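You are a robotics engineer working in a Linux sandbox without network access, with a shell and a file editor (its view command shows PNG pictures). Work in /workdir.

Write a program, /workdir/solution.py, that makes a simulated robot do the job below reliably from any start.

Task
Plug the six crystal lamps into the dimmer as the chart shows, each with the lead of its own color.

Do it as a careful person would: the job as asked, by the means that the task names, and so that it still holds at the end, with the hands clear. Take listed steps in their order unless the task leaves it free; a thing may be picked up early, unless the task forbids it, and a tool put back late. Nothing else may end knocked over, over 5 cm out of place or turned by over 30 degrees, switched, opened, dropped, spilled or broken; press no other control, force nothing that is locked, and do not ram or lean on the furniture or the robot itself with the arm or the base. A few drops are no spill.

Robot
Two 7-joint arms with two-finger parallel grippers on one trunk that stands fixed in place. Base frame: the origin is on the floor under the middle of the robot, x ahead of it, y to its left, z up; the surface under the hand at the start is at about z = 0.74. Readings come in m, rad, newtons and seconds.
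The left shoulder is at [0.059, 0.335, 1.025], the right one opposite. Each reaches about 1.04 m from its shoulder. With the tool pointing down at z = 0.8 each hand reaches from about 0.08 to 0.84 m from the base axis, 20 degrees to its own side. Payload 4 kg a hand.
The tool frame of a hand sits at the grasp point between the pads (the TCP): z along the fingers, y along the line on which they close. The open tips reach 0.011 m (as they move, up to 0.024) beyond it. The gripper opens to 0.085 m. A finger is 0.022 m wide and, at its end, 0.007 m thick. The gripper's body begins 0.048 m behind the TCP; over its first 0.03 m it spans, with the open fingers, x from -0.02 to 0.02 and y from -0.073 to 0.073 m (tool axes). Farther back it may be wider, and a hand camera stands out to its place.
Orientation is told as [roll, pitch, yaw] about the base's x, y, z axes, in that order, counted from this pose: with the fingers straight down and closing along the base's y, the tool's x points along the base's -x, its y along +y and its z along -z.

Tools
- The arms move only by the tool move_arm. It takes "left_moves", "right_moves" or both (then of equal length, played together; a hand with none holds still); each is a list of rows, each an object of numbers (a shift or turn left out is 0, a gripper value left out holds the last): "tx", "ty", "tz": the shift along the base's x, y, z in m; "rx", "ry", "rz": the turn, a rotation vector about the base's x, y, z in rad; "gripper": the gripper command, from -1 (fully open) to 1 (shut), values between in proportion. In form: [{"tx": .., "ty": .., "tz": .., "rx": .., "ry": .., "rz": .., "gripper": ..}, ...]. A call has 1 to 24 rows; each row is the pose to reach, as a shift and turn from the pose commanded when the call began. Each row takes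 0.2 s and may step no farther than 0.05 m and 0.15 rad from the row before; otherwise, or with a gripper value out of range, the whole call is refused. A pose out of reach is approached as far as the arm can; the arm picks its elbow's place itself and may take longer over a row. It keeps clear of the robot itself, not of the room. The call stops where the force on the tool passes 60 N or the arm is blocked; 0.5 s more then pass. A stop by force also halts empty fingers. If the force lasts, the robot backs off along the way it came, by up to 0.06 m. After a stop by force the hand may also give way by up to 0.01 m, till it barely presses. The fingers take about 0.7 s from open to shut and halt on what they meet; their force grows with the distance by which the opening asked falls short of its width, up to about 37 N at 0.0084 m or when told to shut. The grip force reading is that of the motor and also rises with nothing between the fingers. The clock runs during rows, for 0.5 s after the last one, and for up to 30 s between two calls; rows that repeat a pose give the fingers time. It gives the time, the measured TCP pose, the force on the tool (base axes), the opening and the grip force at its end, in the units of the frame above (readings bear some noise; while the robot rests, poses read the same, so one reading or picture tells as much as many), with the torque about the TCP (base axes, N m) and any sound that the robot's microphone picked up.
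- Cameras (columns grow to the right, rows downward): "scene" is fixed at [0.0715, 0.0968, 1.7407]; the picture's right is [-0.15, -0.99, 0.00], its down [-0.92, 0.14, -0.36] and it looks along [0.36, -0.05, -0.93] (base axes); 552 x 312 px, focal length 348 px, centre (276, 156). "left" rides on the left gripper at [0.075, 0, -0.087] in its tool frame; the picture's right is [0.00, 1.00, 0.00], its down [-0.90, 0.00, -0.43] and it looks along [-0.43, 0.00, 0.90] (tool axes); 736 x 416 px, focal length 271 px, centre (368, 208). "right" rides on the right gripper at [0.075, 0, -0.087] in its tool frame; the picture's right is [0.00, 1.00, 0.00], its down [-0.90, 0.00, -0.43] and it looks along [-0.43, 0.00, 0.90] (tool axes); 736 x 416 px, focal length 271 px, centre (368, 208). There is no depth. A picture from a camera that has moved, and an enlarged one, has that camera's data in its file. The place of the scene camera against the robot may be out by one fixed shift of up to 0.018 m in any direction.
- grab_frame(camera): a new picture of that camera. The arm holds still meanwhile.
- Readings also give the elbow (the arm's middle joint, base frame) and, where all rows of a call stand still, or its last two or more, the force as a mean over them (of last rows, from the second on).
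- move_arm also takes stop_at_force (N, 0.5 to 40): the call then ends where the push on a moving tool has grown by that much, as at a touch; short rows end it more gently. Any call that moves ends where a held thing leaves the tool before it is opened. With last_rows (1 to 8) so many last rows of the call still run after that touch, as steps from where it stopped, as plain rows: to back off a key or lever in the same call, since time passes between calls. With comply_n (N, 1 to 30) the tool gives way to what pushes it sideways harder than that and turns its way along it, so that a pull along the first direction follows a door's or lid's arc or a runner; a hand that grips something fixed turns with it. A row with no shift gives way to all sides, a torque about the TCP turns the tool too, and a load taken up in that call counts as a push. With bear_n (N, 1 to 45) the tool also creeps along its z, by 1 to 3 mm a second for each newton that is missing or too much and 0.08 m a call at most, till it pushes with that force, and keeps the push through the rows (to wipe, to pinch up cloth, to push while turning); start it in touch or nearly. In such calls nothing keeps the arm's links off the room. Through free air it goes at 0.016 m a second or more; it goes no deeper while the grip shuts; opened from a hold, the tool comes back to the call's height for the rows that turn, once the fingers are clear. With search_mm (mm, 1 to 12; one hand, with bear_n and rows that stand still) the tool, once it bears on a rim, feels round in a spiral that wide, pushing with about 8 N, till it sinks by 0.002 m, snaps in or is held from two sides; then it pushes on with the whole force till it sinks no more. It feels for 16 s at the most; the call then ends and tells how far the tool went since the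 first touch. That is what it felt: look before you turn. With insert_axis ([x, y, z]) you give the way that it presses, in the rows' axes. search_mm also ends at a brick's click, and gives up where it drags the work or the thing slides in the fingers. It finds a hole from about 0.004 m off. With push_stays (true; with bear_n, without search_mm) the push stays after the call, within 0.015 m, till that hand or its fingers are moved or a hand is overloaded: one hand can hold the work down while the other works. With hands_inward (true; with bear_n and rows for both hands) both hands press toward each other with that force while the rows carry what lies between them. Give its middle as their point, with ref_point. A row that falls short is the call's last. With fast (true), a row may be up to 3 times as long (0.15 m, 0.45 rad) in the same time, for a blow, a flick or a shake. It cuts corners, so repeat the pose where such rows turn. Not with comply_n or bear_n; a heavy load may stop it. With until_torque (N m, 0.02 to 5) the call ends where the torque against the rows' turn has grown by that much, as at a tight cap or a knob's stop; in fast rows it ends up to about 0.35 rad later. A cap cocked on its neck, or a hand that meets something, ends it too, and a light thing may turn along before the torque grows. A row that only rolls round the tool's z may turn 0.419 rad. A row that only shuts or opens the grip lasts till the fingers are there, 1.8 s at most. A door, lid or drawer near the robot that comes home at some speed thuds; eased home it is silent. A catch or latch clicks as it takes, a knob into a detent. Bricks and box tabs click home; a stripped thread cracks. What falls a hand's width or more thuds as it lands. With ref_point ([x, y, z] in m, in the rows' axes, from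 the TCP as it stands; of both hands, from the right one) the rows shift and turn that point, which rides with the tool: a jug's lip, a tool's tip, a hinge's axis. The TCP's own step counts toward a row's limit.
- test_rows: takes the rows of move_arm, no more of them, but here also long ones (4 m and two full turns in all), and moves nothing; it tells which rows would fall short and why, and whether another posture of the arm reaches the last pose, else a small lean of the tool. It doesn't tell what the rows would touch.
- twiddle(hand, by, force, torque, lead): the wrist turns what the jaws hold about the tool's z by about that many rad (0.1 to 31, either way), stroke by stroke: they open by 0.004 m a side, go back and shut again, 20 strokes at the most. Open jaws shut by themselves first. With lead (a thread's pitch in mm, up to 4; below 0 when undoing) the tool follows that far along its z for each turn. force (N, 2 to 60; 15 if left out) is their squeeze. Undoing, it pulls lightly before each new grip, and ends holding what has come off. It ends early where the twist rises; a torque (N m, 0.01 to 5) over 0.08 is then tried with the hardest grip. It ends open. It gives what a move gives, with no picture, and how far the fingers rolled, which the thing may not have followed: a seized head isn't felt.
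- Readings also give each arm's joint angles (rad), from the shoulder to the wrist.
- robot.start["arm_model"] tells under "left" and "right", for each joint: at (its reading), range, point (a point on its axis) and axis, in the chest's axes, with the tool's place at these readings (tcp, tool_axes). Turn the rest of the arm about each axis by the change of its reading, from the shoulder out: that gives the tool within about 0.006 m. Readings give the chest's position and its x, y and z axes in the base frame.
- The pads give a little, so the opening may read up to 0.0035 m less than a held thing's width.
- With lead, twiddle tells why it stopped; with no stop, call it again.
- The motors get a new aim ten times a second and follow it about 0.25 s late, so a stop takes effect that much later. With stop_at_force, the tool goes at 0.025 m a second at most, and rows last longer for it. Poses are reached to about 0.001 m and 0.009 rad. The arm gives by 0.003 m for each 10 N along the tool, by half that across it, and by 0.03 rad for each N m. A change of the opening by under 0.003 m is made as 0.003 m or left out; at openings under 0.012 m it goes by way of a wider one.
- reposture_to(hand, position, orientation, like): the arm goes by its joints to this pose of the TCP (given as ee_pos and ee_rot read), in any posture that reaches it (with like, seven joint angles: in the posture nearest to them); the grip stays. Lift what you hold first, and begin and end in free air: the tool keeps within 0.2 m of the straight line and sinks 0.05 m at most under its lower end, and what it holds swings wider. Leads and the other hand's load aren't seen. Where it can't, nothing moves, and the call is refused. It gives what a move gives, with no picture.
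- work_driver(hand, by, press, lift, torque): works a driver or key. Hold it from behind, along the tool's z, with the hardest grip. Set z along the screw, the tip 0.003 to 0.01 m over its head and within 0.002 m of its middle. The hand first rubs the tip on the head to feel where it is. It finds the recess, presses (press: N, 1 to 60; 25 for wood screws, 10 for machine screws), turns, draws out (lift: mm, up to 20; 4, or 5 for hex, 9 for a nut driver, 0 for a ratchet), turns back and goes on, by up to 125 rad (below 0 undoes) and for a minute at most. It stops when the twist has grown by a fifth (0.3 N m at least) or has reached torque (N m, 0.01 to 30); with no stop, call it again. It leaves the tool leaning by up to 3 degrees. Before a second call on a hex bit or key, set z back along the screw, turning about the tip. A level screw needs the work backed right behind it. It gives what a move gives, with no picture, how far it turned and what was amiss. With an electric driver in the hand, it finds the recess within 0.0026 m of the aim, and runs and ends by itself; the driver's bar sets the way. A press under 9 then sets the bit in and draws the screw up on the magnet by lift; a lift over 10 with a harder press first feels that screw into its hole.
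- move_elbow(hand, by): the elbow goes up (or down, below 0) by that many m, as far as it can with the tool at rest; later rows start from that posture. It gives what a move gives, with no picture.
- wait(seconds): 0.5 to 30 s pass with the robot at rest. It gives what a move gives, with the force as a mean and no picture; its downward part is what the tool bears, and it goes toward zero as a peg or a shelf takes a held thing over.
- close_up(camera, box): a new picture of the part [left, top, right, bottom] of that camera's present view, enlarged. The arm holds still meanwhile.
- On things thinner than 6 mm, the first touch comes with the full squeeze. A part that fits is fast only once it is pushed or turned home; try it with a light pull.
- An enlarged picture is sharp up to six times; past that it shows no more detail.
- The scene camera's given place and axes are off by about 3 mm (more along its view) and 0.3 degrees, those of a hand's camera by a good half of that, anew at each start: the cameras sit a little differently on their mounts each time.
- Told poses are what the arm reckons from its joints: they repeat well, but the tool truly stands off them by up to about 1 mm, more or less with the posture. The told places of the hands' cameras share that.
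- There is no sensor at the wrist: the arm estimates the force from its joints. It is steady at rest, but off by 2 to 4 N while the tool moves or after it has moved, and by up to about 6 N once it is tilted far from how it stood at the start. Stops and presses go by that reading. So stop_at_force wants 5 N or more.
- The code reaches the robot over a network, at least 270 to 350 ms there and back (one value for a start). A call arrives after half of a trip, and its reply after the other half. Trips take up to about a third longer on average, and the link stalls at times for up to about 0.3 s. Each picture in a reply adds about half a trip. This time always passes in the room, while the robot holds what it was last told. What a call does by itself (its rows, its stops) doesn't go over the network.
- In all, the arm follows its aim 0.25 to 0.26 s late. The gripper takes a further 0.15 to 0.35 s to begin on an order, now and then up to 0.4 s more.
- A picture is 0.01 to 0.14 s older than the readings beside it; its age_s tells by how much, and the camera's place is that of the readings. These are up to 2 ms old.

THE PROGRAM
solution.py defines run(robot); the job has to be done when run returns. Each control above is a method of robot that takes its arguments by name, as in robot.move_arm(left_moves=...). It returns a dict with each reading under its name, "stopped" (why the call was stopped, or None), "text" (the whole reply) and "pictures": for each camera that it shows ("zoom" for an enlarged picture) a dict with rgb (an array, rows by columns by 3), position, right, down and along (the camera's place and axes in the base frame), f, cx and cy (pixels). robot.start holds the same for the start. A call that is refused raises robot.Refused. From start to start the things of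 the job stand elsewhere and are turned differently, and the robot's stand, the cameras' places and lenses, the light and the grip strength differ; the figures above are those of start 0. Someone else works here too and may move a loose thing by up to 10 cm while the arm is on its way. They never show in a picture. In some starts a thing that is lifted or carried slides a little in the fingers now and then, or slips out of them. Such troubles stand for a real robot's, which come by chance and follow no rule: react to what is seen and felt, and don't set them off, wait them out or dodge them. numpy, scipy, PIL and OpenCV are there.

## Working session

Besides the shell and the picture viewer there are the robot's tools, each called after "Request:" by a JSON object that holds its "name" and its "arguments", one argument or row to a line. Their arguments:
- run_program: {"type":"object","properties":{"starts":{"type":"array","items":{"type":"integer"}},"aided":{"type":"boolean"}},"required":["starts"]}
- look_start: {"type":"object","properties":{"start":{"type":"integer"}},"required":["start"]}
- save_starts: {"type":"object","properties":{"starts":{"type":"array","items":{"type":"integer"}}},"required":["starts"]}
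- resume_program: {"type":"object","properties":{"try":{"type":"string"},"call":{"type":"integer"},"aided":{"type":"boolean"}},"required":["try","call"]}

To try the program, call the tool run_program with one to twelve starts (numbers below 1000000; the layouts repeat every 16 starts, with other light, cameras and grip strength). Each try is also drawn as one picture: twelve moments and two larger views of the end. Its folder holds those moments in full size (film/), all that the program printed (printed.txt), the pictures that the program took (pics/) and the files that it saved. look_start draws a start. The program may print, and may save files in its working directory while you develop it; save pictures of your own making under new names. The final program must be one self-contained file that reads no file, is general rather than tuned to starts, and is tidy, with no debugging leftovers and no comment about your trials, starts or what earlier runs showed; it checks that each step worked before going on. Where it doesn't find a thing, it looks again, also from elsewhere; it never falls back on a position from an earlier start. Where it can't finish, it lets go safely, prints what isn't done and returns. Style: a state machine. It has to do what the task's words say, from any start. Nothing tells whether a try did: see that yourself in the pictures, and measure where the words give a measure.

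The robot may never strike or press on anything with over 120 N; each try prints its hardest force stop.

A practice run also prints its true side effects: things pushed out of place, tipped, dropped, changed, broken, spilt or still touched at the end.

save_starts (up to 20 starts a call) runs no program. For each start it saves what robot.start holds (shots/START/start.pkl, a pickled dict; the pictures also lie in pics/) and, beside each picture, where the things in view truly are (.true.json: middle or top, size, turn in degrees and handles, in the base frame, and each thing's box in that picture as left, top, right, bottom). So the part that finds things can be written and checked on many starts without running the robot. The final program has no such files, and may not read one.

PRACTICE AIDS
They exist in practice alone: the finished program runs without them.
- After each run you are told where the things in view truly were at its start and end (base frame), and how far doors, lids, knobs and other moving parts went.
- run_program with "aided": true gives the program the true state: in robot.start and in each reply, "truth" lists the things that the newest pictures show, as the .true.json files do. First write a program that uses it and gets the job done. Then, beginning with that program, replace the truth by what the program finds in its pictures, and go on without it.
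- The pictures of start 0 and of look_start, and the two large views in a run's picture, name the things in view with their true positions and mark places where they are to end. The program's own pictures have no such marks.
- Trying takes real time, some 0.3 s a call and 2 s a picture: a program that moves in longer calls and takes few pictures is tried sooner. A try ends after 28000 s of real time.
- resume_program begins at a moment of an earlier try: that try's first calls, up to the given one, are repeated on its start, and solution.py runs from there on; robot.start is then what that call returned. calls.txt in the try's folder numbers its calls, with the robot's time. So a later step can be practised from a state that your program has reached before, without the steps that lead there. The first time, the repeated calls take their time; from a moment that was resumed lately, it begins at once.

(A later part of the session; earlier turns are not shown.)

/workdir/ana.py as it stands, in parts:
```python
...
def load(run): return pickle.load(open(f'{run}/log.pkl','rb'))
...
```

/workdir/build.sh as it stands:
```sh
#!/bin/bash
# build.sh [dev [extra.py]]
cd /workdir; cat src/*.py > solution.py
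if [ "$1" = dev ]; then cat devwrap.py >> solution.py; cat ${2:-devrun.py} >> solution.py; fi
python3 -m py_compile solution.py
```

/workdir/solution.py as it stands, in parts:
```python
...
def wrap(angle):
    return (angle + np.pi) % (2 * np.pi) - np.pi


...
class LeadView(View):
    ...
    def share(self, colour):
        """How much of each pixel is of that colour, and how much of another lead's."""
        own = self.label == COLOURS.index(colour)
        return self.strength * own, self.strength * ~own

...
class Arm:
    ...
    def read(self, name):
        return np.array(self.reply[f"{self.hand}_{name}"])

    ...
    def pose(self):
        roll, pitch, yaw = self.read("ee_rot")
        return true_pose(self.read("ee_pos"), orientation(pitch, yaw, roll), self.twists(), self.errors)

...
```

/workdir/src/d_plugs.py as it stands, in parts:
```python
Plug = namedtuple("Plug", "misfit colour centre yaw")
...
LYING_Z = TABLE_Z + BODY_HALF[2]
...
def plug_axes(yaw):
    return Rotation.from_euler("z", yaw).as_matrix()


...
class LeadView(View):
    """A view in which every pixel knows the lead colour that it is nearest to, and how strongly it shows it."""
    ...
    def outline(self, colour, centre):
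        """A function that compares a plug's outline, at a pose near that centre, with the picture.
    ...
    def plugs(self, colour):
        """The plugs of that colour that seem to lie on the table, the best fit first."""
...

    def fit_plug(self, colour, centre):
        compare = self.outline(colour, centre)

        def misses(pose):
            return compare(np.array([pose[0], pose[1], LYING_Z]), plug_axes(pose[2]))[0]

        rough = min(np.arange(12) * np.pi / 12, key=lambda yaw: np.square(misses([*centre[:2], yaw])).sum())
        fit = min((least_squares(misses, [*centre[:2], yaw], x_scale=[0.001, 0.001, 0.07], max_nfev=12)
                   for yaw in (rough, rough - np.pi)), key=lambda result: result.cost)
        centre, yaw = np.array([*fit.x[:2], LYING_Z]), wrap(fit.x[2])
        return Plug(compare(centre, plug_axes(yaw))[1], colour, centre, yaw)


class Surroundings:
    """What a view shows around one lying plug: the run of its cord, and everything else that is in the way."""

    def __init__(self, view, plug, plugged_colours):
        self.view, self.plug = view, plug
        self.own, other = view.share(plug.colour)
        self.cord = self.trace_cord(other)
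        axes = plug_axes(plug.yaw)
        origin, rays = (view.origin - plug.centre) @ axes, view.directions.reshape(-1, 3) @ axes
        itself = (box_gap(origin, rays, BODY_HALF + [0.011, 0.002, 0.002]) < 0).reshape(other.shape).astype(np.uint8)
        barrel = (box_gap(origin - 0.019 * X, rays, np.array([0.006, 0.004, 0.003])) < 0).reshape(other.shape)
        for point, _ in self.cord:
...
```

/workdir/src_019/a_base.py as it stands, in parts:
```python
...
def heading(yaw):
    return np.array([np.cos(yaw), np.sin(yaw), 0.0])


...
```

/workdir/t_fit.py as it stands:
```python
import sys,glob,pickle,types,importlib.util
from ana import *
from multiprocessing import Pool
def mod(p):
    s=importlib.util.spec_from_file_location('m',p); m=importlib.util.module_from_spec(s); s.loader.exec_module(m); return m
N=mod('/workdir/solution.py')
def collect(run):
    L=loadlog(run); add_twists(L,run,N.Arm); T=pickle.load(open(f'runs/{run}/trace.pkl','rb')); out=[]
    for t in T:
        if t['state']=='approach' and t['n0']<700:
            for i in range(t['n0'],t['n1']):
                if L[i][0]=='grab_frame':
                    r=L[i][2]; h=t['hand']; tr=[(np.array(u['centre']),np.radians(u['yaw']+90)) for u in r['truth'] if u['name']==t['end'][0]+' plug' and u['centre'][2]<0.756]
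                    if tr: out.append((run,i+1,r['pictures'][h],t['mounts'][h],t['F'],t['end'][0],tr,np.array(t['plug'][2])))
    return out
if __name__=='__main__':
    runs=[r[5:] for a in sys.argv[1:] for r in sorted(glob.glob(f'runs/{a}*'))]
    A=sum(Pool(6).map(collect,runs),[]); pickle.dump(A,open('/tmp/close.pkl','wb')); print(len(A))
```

```bash
cd /workdir && python3 - <<'E'
p='src/d_plugs.py'; s=open(p).read(); a=s.index('    def fit_plug'); b=s.index('class Surroundings')
s=s[:a]+'''    def fit_plug(self, colour, centre):
        """The plug that suits a blob best. Where it suits badly, the blob may be two plugs, so its sides are tried."""
        compare = self.outline(colour, centre)

        def misses(pose):
            return compare(np.array([pose[0], pose[1], LYING_Z]), plug_axes(pose[2]))[0]

        def fit_from(place):
            rough = min(np.arange(12) * np.pi / 12, key=lambda yaw: np.square(misses([*place[:2], yaw])).sum())
            return [least_squares(misses, [*place[:2], yaw], x_scale=[0.001, 0.001, 0.07], max_nfev=12)
                    for yaw in (rough, rough - np.pi)]

        def best(fits):
            x, y, yaw = min(fits, key=lambda fit: fit.cost).x
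            place = np.array([x, y, LYING_Z])
            return Plug(compare(place, plug_axes(yaw))[1], colour, place, wrap(yaw))

        fits = fit_from(centre)
        if 0.2 < best(fits).misfit < 0.6:
            fits += [fit for side in (X, Y, -X, -Y) for fit in fit_from(centre + 0.007 * side)]
        return best(fits)


'''+s[b:]
open(p,'w').write(s)
E
./build.sh; cat > t_fit2.py <<'E'
import sys,pickle,time,numpy as np
from t_fit import mod
from multiprocessing import Pool
N=mod('/workdir/solution.py')
A=pickle.load(open('/tmp/close.pkl','rb'))
def one(k):
    run,i,pic,err,F,col,tr,exp=A[k]; v=N.LeadView(pic,err,F); t0=time.time(); ps=v.plugs(col); dt=round(time.time()-t0,1)
    if not ps: return None
    p=min(ps,key=lambda p:np.linalg.norm(p.centre-exp)+0.1*p.misfit); c,y=min(tr,key=lambda t:np.linalg.norm(t[0]-p.centre))
    return (round(float(np.linalg.norm((c-p.centre)[:2])*1000),1),round(float(np.degrees(N.wrap(y-p.yaw)))),round(float(p.misfit),2),dt,len(N.Surroundings(v,p,set()).cord))
if __name__=='__main__':
    ks=[k for k in range(len(A)) if (A[k][0][4:],A[k][1]) in {('start0',343),('start10',366),('start100',92),('start100',94),('start101',338)} or A[k][0].endswith('112') and A[k][5]=='purple' and A[k][1]<420]
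    for k,r in zip(ks,Pool(2).map(one,ks)): print(A[k][0][4:],A[k][1],A[k][5],r)
E
export OMP_NUM_THREADS=1 OPENBLAS_NUM_THREADS=1; time timeout 500 python3 t_fit2.py
```

```text
start0 343 purple (1.5, 11, 0.24, 1.0, 29)
start10 366 purple (5.4, -1, 0.13, 0.2, 20)
start100 92 green (1.5, 2, 0.12, 1.6, 18)
start100 94 green (1.4, 1, 0.14, 0.2, 19)
start101 338 green (1.1, 1, 0.18, 0.2, 19)
start112 140 purple None
start112 214 purple (1.5, 2, 0.22, 1.0, 19)
start112 218 purple (2.6, 11, 0.21, 1.0, 28)
start112 222 purple (1.3, 1, 0.21, 1.0, 18)
start112 226 purple (2.7, 10, 0.21, 1.0, 28)
start112 313 purple None
start112 344 purple (4.1, 13, 0.27, 1.0, 23)
start112 348 purple (2.0, 1, 0.2, 1.0, 18)
start112 352 purple (3.8, 12, 0.22, 1.0, 28)
start112 356 purple (2.1, 1, 0.2, 1.0, 18)
start112 404 purple (2.0, 2, 0.22, 1.0, 19)
start112 408 purple (3.6, 12, 0.22, 1.0, 28)
start112 412 purple (2.1, 1, 0.21, 1.1, 18)
start112 416 purple (3.6, 11, 0.23, 1.0, 28)
real	0m10.978s
user	0m19.505s
sys	0m0.744s
```

```bash
cd /workdir && export OMP_NUM_THREADS=1 OPENBLAS_NUM_THREADS=1; cat > t.py <<'E'
import pickle,numpy as np,cv2
from t_fit import mod
N=mod('/workdir/solution.py'); A=pickle.load(open('/tmp/close.pkl','rb')); ims=[]
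for run,i,pic,err,F,col,tr,exp in A:
    if run.endswith('112') and i in(140,214):
        v=N.LeadView(pic,err,F); print(i,tr)
        f=v.fit_plug
        def g(c,ce): p=f(c,ce); print('  ',ce.round(3),p); return p
        v.fit_plug=g; v.plugs(col)
        own,oth=v.share(col); im=np.hstack([v.rgb[100:240,290:450,::-1],(np.dstack([own,oth,oth])*255).astype(np.uint8)[100:240,290:450]]); ims.append(cv2.resize(im,None,fx=3,fy=3,interpolation=0))
cv2.imwrite('v/a.png',np.vstack(ims))
E
python3 t.py
```

```text
140 [(array([ 0.429, -0.005,  0.749]), np.float64(-0.8203047484373349)), (array([ 0.408, -0.008,  0.746]), np.float64(-0.5061454830783556))]
   [ 0.425 -0.006  0.746] Plug(misfit=np.float64(0.49519762227612346), colour='purple', centre=array([ 0.42153884, -0.00787398,  0.7465    ]), yaw=np.float64(-0.0026691045095339483))
214 [(array([ 0.437, -0.015,  0.748]), np.float64(-0.7853981633974483)), (array([ 0.426, -0.027,  0.746]), np.float64(-0.5061454830783556))]
   [ 0.435 -0.021  0.746] Plug(misfit=np.float64(0.21889116935072095), colour='purple', centre=array([ 0.43606193, -0.01611437,  0.7465    ]), yaw=np.float64(-0.8196764994996646))
```

View /workdir/v/a.png

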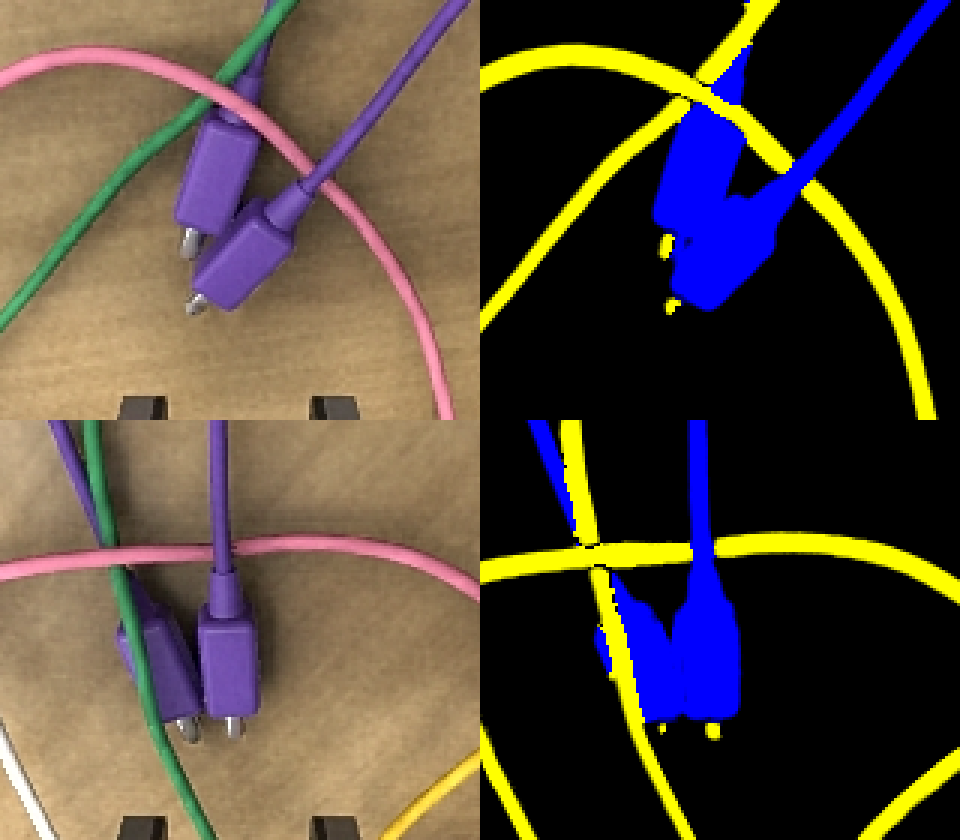

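```bash
cd /workdir && export OMP_NUM_THREADS=1 OPENBLAS_NUM_THREADS=1; python3 - <<'E'
p='src/d_plugs.py'; s=open(p).read(); a=s.index('        def fit_from'); b=s.index('class Surroundings')
s=s[:a]+'''        def fit_from(place):
            rough = min(np.arange(12) * np.pi / 12, key=lambda yaw: np.square(misses([*place[:2], yaw])).sum())
            x, y, yaw = min((least_squares(misses, [*place[:2], yaw], x_scale=[0.001, 0.001, 0.07], max_nfev=12)
                             for yaw in (rough, rough - np.pi)), key=lambda fit: fit.cost).x
            place = np.array([x, y, LYING_Z])
            return Plug(compare(place, plug_axes(yaw))[1], colour, place, wrap(yaw))

        fits = [fit_from(centre)]
        if 0.2 < fits[0].misfit < 0.7:
            fits += [fit_from(centre + 0.01 * heading(side)) for side in np.arange(6) * np.pi / 3]
        return min(fits, key=lambda plug: plug.misfit)


'''+s[b:]
open(p,'w').write(s)
E
./build.sh; timeout 500 python3 t_fit2.py
```

```text
start0 343 purple (0.6, 6, 0.17, 1.5, 29)
start10 366 purple (5.4, -1, 0.13, 0.2, 20)
start100 92 green (1.5, 2, 0.12, 2.3, 18)
start100 94 green (1.4, 1, 0.14, 0.2, 19)
start101 338 green (1.1, 1, 0.18, 0.2, 19)
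start112 140 purple (1.7, 5, 0.19, 1.5, 26)
start112 214 purple (6.3, -39, 0.28, 1.5, 23)
start112 218 purple (2.0, 8, 0.19, 1.5, 28)
start112 222 purple (6.2, -39, 0.28, 1.5, 24)
start112 226 purple (2.2, 8, 0.2, 1.4, 28)
start112 313 purple None
start112 344 purple (3.3, 9, 0.23, 1.4, 23)
start112 348 purple (7.2, -39, 0.29, 1.5, 25)
start112 352 purple (3.0, 8, 0.2, 1.5, 28)
start112 356 purple (7.4, -39, 0.28, 1.6, 24)
start112 404 purple (6.9, -39, 0.28, 1.4, 23)
start112 408 purple (2.9, 8, 0.2, 1.5, 28)
start112 412 purple (7.2, -39, 0.28, 1.5, 24)
start112 416 purple (2.7, 8, 0.2, 1.6, 28)
```

```bash
cd /workdir && wc -l src/*.py && cat build.sh
```

```text
   83 src/a_base.py
   22 src/b_rings.py
  189 src/c_survey.py
  246 src/d_plugs.py
  135 src/e_arm.py
  487 src/f_job.py
 1162 total
#!/bin/bash
# build.sh [dev [extra.py]]
cd /workdir; cat src/*.py > solution.py
if [ "$1" = dev ]; then cat devwrap.py >> solution.py; cat ${2:-devrun.py} >> solution.py; fi
python3 -m py_compile solution.py
```

```bash
cd /workdir && cat src/d_plugs.py
```

```text
Plug = namedtuple("Plug", "misfit colour centre yaw")

# A plug's body, boot and the start of its cord, each as a box: how far ahead its middle lies, and its half sides.
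BODY_HALF = np.array([0.013, 0.0065, 0.0065])
PLUG_PARTS = ((0.0, BODY_HALF), (-0.018, np.array([0.005, 0.003, 0.003])),
              (-0.027, np.array([0.005, 0.0018, 0.0018])))
BARREL_LENGTH = 0.010
PLUG_REACH = 0.023
CORD_LENGTH = 0.38
LYING_Z = TABLE_Z + BODY_HALF[2]
HOME = -BODY_HALF[0] * X
# How things look against the wood of the table (see shade): lit, in glare, in shadow, and blurred with the wood.
SHADES = {
    "purple": ((0.2, 1.1, -0.08), (0.08, 0.8, -0.02), (0.02, 0.6, 0.0), (0.2, 0.75, -0.5), (0.08, 0.45, -0.12)),
    "yellow": ((0.0, -1.1, 0.0), (-0.1, -0.5, 0.05), (0.05, -1.3, -0.3), (0.0, -0.4, -0.05)),
    "green": ((-0.9, -0.08, -0.1), (-0.7, -0.28, -0.55), (-0.4, -0.04, -0.05)),
    "pink": ((0.35, 0.5, 0.15), (0.12, 0.45, 0.15), (-0.03, 0.4, 0.12), (0.3, 0.45, -0.05), (0.52, 0.32, -0.33),
             (0.15, 0.25, 0.07)),
    "blue": ((-0.38, 0.75, -0.08), (-0.5, 0.9, -0.3), (-0.45, 0.75, -0.55), (-0.25, 0.45, -0.15)),
    "white": ((-0.16, 0.3, 0.3), (-0.17, 0.27, 0.12), (-0.1, 0.2, 0.14)),
    "metal": ((-0.15, 0.28, -0.12), (-0.15, 0.28, -0.35), (-0.15, 0.3, -0.7), (-0.1, 0.2, -1.1)),
    "wood": ((0.0, 0.0, 0.12), (0.0, 0.0, -0.03), (0.0, 0.0, -0.2), (0.03, -0.05, -0.45), (0.1, -0.1, -0.8)),
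}


def shade(rgb):
    """Picture colours as two log ratios of hue and half the log brightness."""
    red, green, blue = np.moveaxis(np.log(rgb.astype(np.float32) + 8), -1, 0)
    return np.stack([red - green, blue - green, (red + green + blue) / 6], axis=-1)


def weighted_blur(image, weight, sigma):
    total = cv2.GaussianBlur(weight, (0, 0), sigma)[..., None]
    return cv2.GaussianBlur(image * weight[..., None], (0, 0), sigma) / (total + 0.01)


def box_gap(origin, rays, half):
    """How far each ray from that origin passes outside a box around zero; below zero where it hits the box."""
    size = np.abs(rays)
    reach = np.roll(half, 1) * np.roll(size, -1, axis=1) + np.roll(half, -1) * np.roll(size, 1, axis=1)
    return ((np.abs(np.cross(origin, rays)) - reach) / np.sqrt(1.000001 - size ** 2)).max(axis=1)


def plug_axes(yaw):
    return Rotation.from_euler("z", yaw).as_matrix()


def patch(centre, yaw, along, across, step=0.001):
    """A level grid of points. It spans the two ranges along and across that heading, counted from the centre."""
    ahead, aside = np.meshgrid(np.arange(*along, step), np.arange(*across, step), indexing="ij")
    return centre + ahead[..., None] * heading(yaw) + aside[..., None] * heading(yaw + np.pi / 2)


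class LeadView(View):
    """A view in which every pixel knows the lead colour that it is nearest to, and how strongly it shows it."""

    def __init__(self, picture, errors, face_x):
        super().__init__(picture, errors)
        self.face_x = face_x
        self.directions = self.rays()
        depth = (TABLE_Z - self.origin[2]) / np.minimum(self.directions[..., 2], -1e-3)
        spots = self.origin + depth[..., None] * self.directions
        table = (spots[..., 0] > 0.2) & (spots[..., 0] < face_x) & (np.abs(spots[..., 1]) < 0.5)
        table &= self.clear_of_fingers(spots)
        seen = shade(cv2.GaussianBlur(self.rgb, (0, 0), 0.6))
        seen -= np.median(seen[table] if table.any() else seen.reshape(-1, 3), axis=0)
        bare = table & (np.linalg.norm(seen[..., :2], axis=2) < 0.12)
        seen -= cv2.resize(weighted_blur(seen[::4, ::4], bare[::4, ::4].astype(np.float32), 5), bare.shape[::-1])
        core = weighted_blur(seen, 1e5 * np.square(np.square(seen[..., :2]).sum(axis=2)), 1.0)
        kinds = np.array([i for i, shades in enumerate(SHADES.values()) for _ in shades])
        known = np.concatenate(list(SHADES.values())).astype(np.float32)
        self.label = kinds[np.argmax(core @ known.T - 0.5 * np.square(known).sum(axis=1), axis=2)]
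        part = (seen * core)[..., :2].sum(axis=2) / (np.square(core[..., :2]).sum(axis=2) + 1e-6)
        self.strength = np.clip(2 * part - 0.6, 0, 1) * (self.label < len(COLOURS))

    def share(self, colour):
        """How much of each pixel is of that colour, and how much of another lead's."""
        own = self.label == COLOURS.index(colour)
        return self.strength * own, self.strength * ~own

    def sample(self, image, points):
        uv = self.project(points)
        return map_coordinates(image, [uv[..., 1], uv[..., 0]], order=1)

    def outline(self, colour, centre):
        """A function that compares a plug's outline, at a pose near that centre, with the picture.

        It gives the miss of each pixel and a misfit for the whole, which is near 0.1 for a plug that is there.
        """
        own, other = self.share(colour)
        offset = centre - self.origin
        distance = np.linalg.norm(offset)
        near = self.directions @ (offset / distance) > np.cos(0.034 / distance)
        rays, own, open_to_view = self.directions[near], own[near], 1 - other[near]
        softness = max(0.0005, 0.6 * distance / self.f)

        def compare(position, axes):
            origin, local = (self.origin - position) @ axes, rays @ axes
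            gap = np.min([box_gap(origin - ahead * X, local, half) for ahead, half in PLUG_PARTS], axis=0)
            model = 0.5 - 0.5 * np.tanh(gap / (2 * softness))
            weight = open_to_view * (gap < 0.004)
            visible = model @ weight
            misfit = np.square(model - own) @ weight / visible if visible > 0.3 * model.sum() else 1.0
            return (model - own) * open_to_view, misfit
        return compare

    def plugged_misfit(self, colour, socket):
        """How badly a plug of that colour suits the picture in that socket, however deep it sits."""
        compare = self.outline(colour, socket + HOME)
        fits = [compare(socket + HOME + depth * X, plug_axes(0.0)) for depth in np.arange(-0.008, 0.003, 0.001)]
        return min(fits, key=lambda fit: np.square(fit[0]).sum())[1]

    def plugs(self, colour):
        """The plugs of that colour that seem to lie on the table, the best fit first."""
        step = 0.0015
        grid = patch(LYING_Z * Z, 0.0, (0.24, self.face_x - 0.006), (-0.6, 0.55), step)
        thick = cv2.GaussianBlur(self.sample(self.share(colour)[0], grid), (0, 0), 0.005 / step)
        peaks = (thick > 0.42) & (thick == cv2.dilate(thick, np.ones((11, 11), np.uint8)))
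        found = [self.fit_plug(colour, centre) for centre in grid[peaks][np.argsort(-thick[peaks])[:8]]
                 if self.shows(centre + 0.022 * np.array([X, Y, -X, -Y])).all()]
        return sorted((plug for plug in found if plug.misfit < 0.4), key=lambda plug: plug.misfit)

    def fit_plug(self, colour, centre):
        """The plug that suits a blob best. Where it suits badly, the blob may be two plugs, so its sides are tried."""
        compare = self.outline(colour, centre)

        def misses(pose):
            return compare(np.array([pose[0], pose[1], LYING_Z]), plug_axes(pose[2]))[0]

        def fit_from(place):
            rough = min(np.arange(12) * np.pi / 12, key=lambda yaw: np.square(misses([*place[:2], yaw])).sum())
            x, y, yaw = min((least_squares(misses, [*place[:2], yaw], x_scale=[0.001, 0.001, 0.07], max_nfev=12)
                             for yaw in (rough, rough - np.pi)), key=lambda fit: fit.cost).x
            place = np.array([x, y, LYING_Z])
            return Plug(compare(place, plug_axes(yaw))[1], colour, place, wrap(yaw))

        fits = [fit_from(centre)]
        if 0.2 < fits[0].misfit < 0.7:
            fits += [fit_from(centre + 0.01 * heading(side)) for side in np.arange(6) * np.pi / 3]
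        return min(fits, key=lambda plug: plug.misfit)


class Surroundings:
    """What a view shows around one lying plug: the run of its cord, and everything else that is in the way."""

    def __init__(self, view, plug, plugged_colours):
        self.view, self.plug = view, plug
        self.own, other = view.share(plug.colour)
        self.cord = self.trace_cord(other)
        axes = plug_axes(plug.yaw)
        origin, rays = (view.origin - plug.centre) @ axes, view.directions.reshape(-1, 3) @ axes
        itself = (box_gap(origin, rays, BODY_HALF + [0.011, 0.002, 0.002]) < 0).reshape(other.shape).astype(np.uint8)
        barrel = (box_gap(origin - 0.019 * X, rays, np.array([0.006, 0.004, 0.003])) < 0).reshape(other.shape)
        for point, _ in self.cord:
            radius = 0.005 * view.f / np.linalg.norm(point - view.origin)
            cv2.circle(itself, tuple(view.project(point).round().astype(int).tolist()), int(radius) + 1, 1, -1)
        glint = barrel & (view.label == COLOURS.index("white"))
        self.obstacles = (other + self.own * (1 - itself)) * ~glint
        width = int(0.0085 * view.f / np.linalg.norm(origin)) + 1
        self.bodies = cv2.morphologyEx(self.obstacles.astype(np.float32), cv2.MORPH_OPEN,
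                                       cv2.getStructuringElement(cv2.MORPH_ELLIPSE, (width, width)))
        self.hanging = self.obstacles * np.isin(view.label, [COLOURS.index(colour) for colour in plugged_colours])

    def trace_cord(self, other, step=0.004):
        """Points along the cord from the boot on, each with the heading that leads from there to the plug."""
        point, yaw = self.plug.centre - PLUG_REACH * heading(self.plug.yaw), self.plug.yaw
        image = self.own + 0.4 * other
        cord = []
        for _ in range(40):
            turns = np.linspace(-0.8, 0.8, 33)
            ways = [[heading(yaw + part * turn) for part in (1.0, 1.3, 1.6)] for turn in turns]
            found = self.view.sample(image, point - step * np.cumsum(ways, axis=1)).mean(axis=1)
            weights = np.exp(12 * (found - 0.3 * turns ** 2))
            if found.max() < 0.3:
                break
            yaw += turns @ weights / weights.sum()
            point = point - step * heading(yaw)
            point[2] = max(point[2] - 0.0004, TABLE_Z + 0.002)
            cord.append((point, yaw))
        return cord

    def taken(self, centre, yaw, along, across):
        """How many square millimetres of that patch are taken up by what lies there, and by what may hang over it.

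        Other plugs count many times over, for the fingers can't pass over them as they can over a cord.
        """
        grid = patch(centre * [1, 1, 0] + TABLE_Z * Z, yaw, along, across)
        top = np.clip(0.040 - 0.25 * (self.view.face_x - grid[..., :1]), 0.010, 0.028)
        hanging = [self.view.sample(self.hanging, grid + height * Z).sum() for height in (0.003, 0.6 * top, top)]
        lying = self.view.sample(self.obstacles, grid + 0.004 * Z) + 8 * self.view.sample(self.bodies, grid + 0.008 * Z)
        return lying.sum(), max(hanging)

    def covered(self, along):
        """Whether a cord lies over that stretch of the plug."""
        grid = patch(self.plug.centre + BODY_HALF[2] * Z, self.plug.yaw, along, (-0.004, 0.0045))
        return self.view.sample(self.obstacles, grid).sum() > 8


def cord_run(first, last):
    """The curve that a cord is likely to take between two plugs, each given as its centre and heading."""
    part = np.linspace(0, 1, 25)[:, None]
    start, end = (centre - PLUG_REACH * heading(yaw) for centre, yaw in (first, last))
    chord = start + (end - start) * part ** 2 * (3 - 2 * part)
    swing = 3 * part * (1 - part) * ((1 - part) * heading(first[1]) + part * heading(last[1]))
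    return min((chord - size * swing for size in np.arange(0.02, 0.3, 0.02)),
               key=lambda curve: abs(np.linalg.norm(np.diff(curve, axis=0), axis=1).sum() - CORD_LENGTH))


def other_end(end):
    return end[0], "lamp" if end[1] == "port" else "port"


def order_costs(loose, sockets, done):
    """For each loose plug, how much the plugs get buried under cords if it goes first and the rest at their best."""
    lying = {end: (plug.centre, wrap(2 * plug.yaw) / 2) for end, plug in loose.items()}
    home = {end: (socket + HOME, 0.0) for end, socket in sockets.items()}

    @functools.cache
    def burial(end, plugged, both):
        """How far the cord from that plugged end lies over this loose plug, or fences it off from its socket."""
        far = (home if both else lying).get(other_end(plugged))
        if far is None:
            return 0.0
        curve = cord_run(home[plugged], far)[:15 if end == other_end(plugged) else None]
        centre, span = lying[end][0], sorted(curve[[0, -1], 1])
        inside = both and cv2.pointPolygonTest(curve[:, :2].astype(np.float32), centre[:2].tolist(), False) > 0
        fenced = inside * (0.3 if span[0] < sockets[end][1] < span[1] else 0.7)
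        return fenced + np.exp(-np.square((curve - centre)[:, :2] / 0.035).sum(axis=1)).max()

    def step(end, left):
        plugged = done | (set(lying) - left)
        cost = sum(burial(end, other, other_end(other) in plugged) for other in plugged
                   if other[1] == "lamp" or other_end(other) not in plugged)
        if other_end(end) in left:
            target, twin = sockets[end], lying[other_end(end)][0]
            crosses = (lying[end][0][1] - twin[1]) * (target[1] - twin[1]) < 0
            cost += 0.5 * crosses + 2 * max(np.linalg.norm(target - twin) - 0.2, 0)
        return cost + best(left - {end})

    @functools.cache
    def best(left):
        return min((step(end, left) for end in left), default=0.0)

    return {end: step(end, frozenset(lying)) for end in lying}
```

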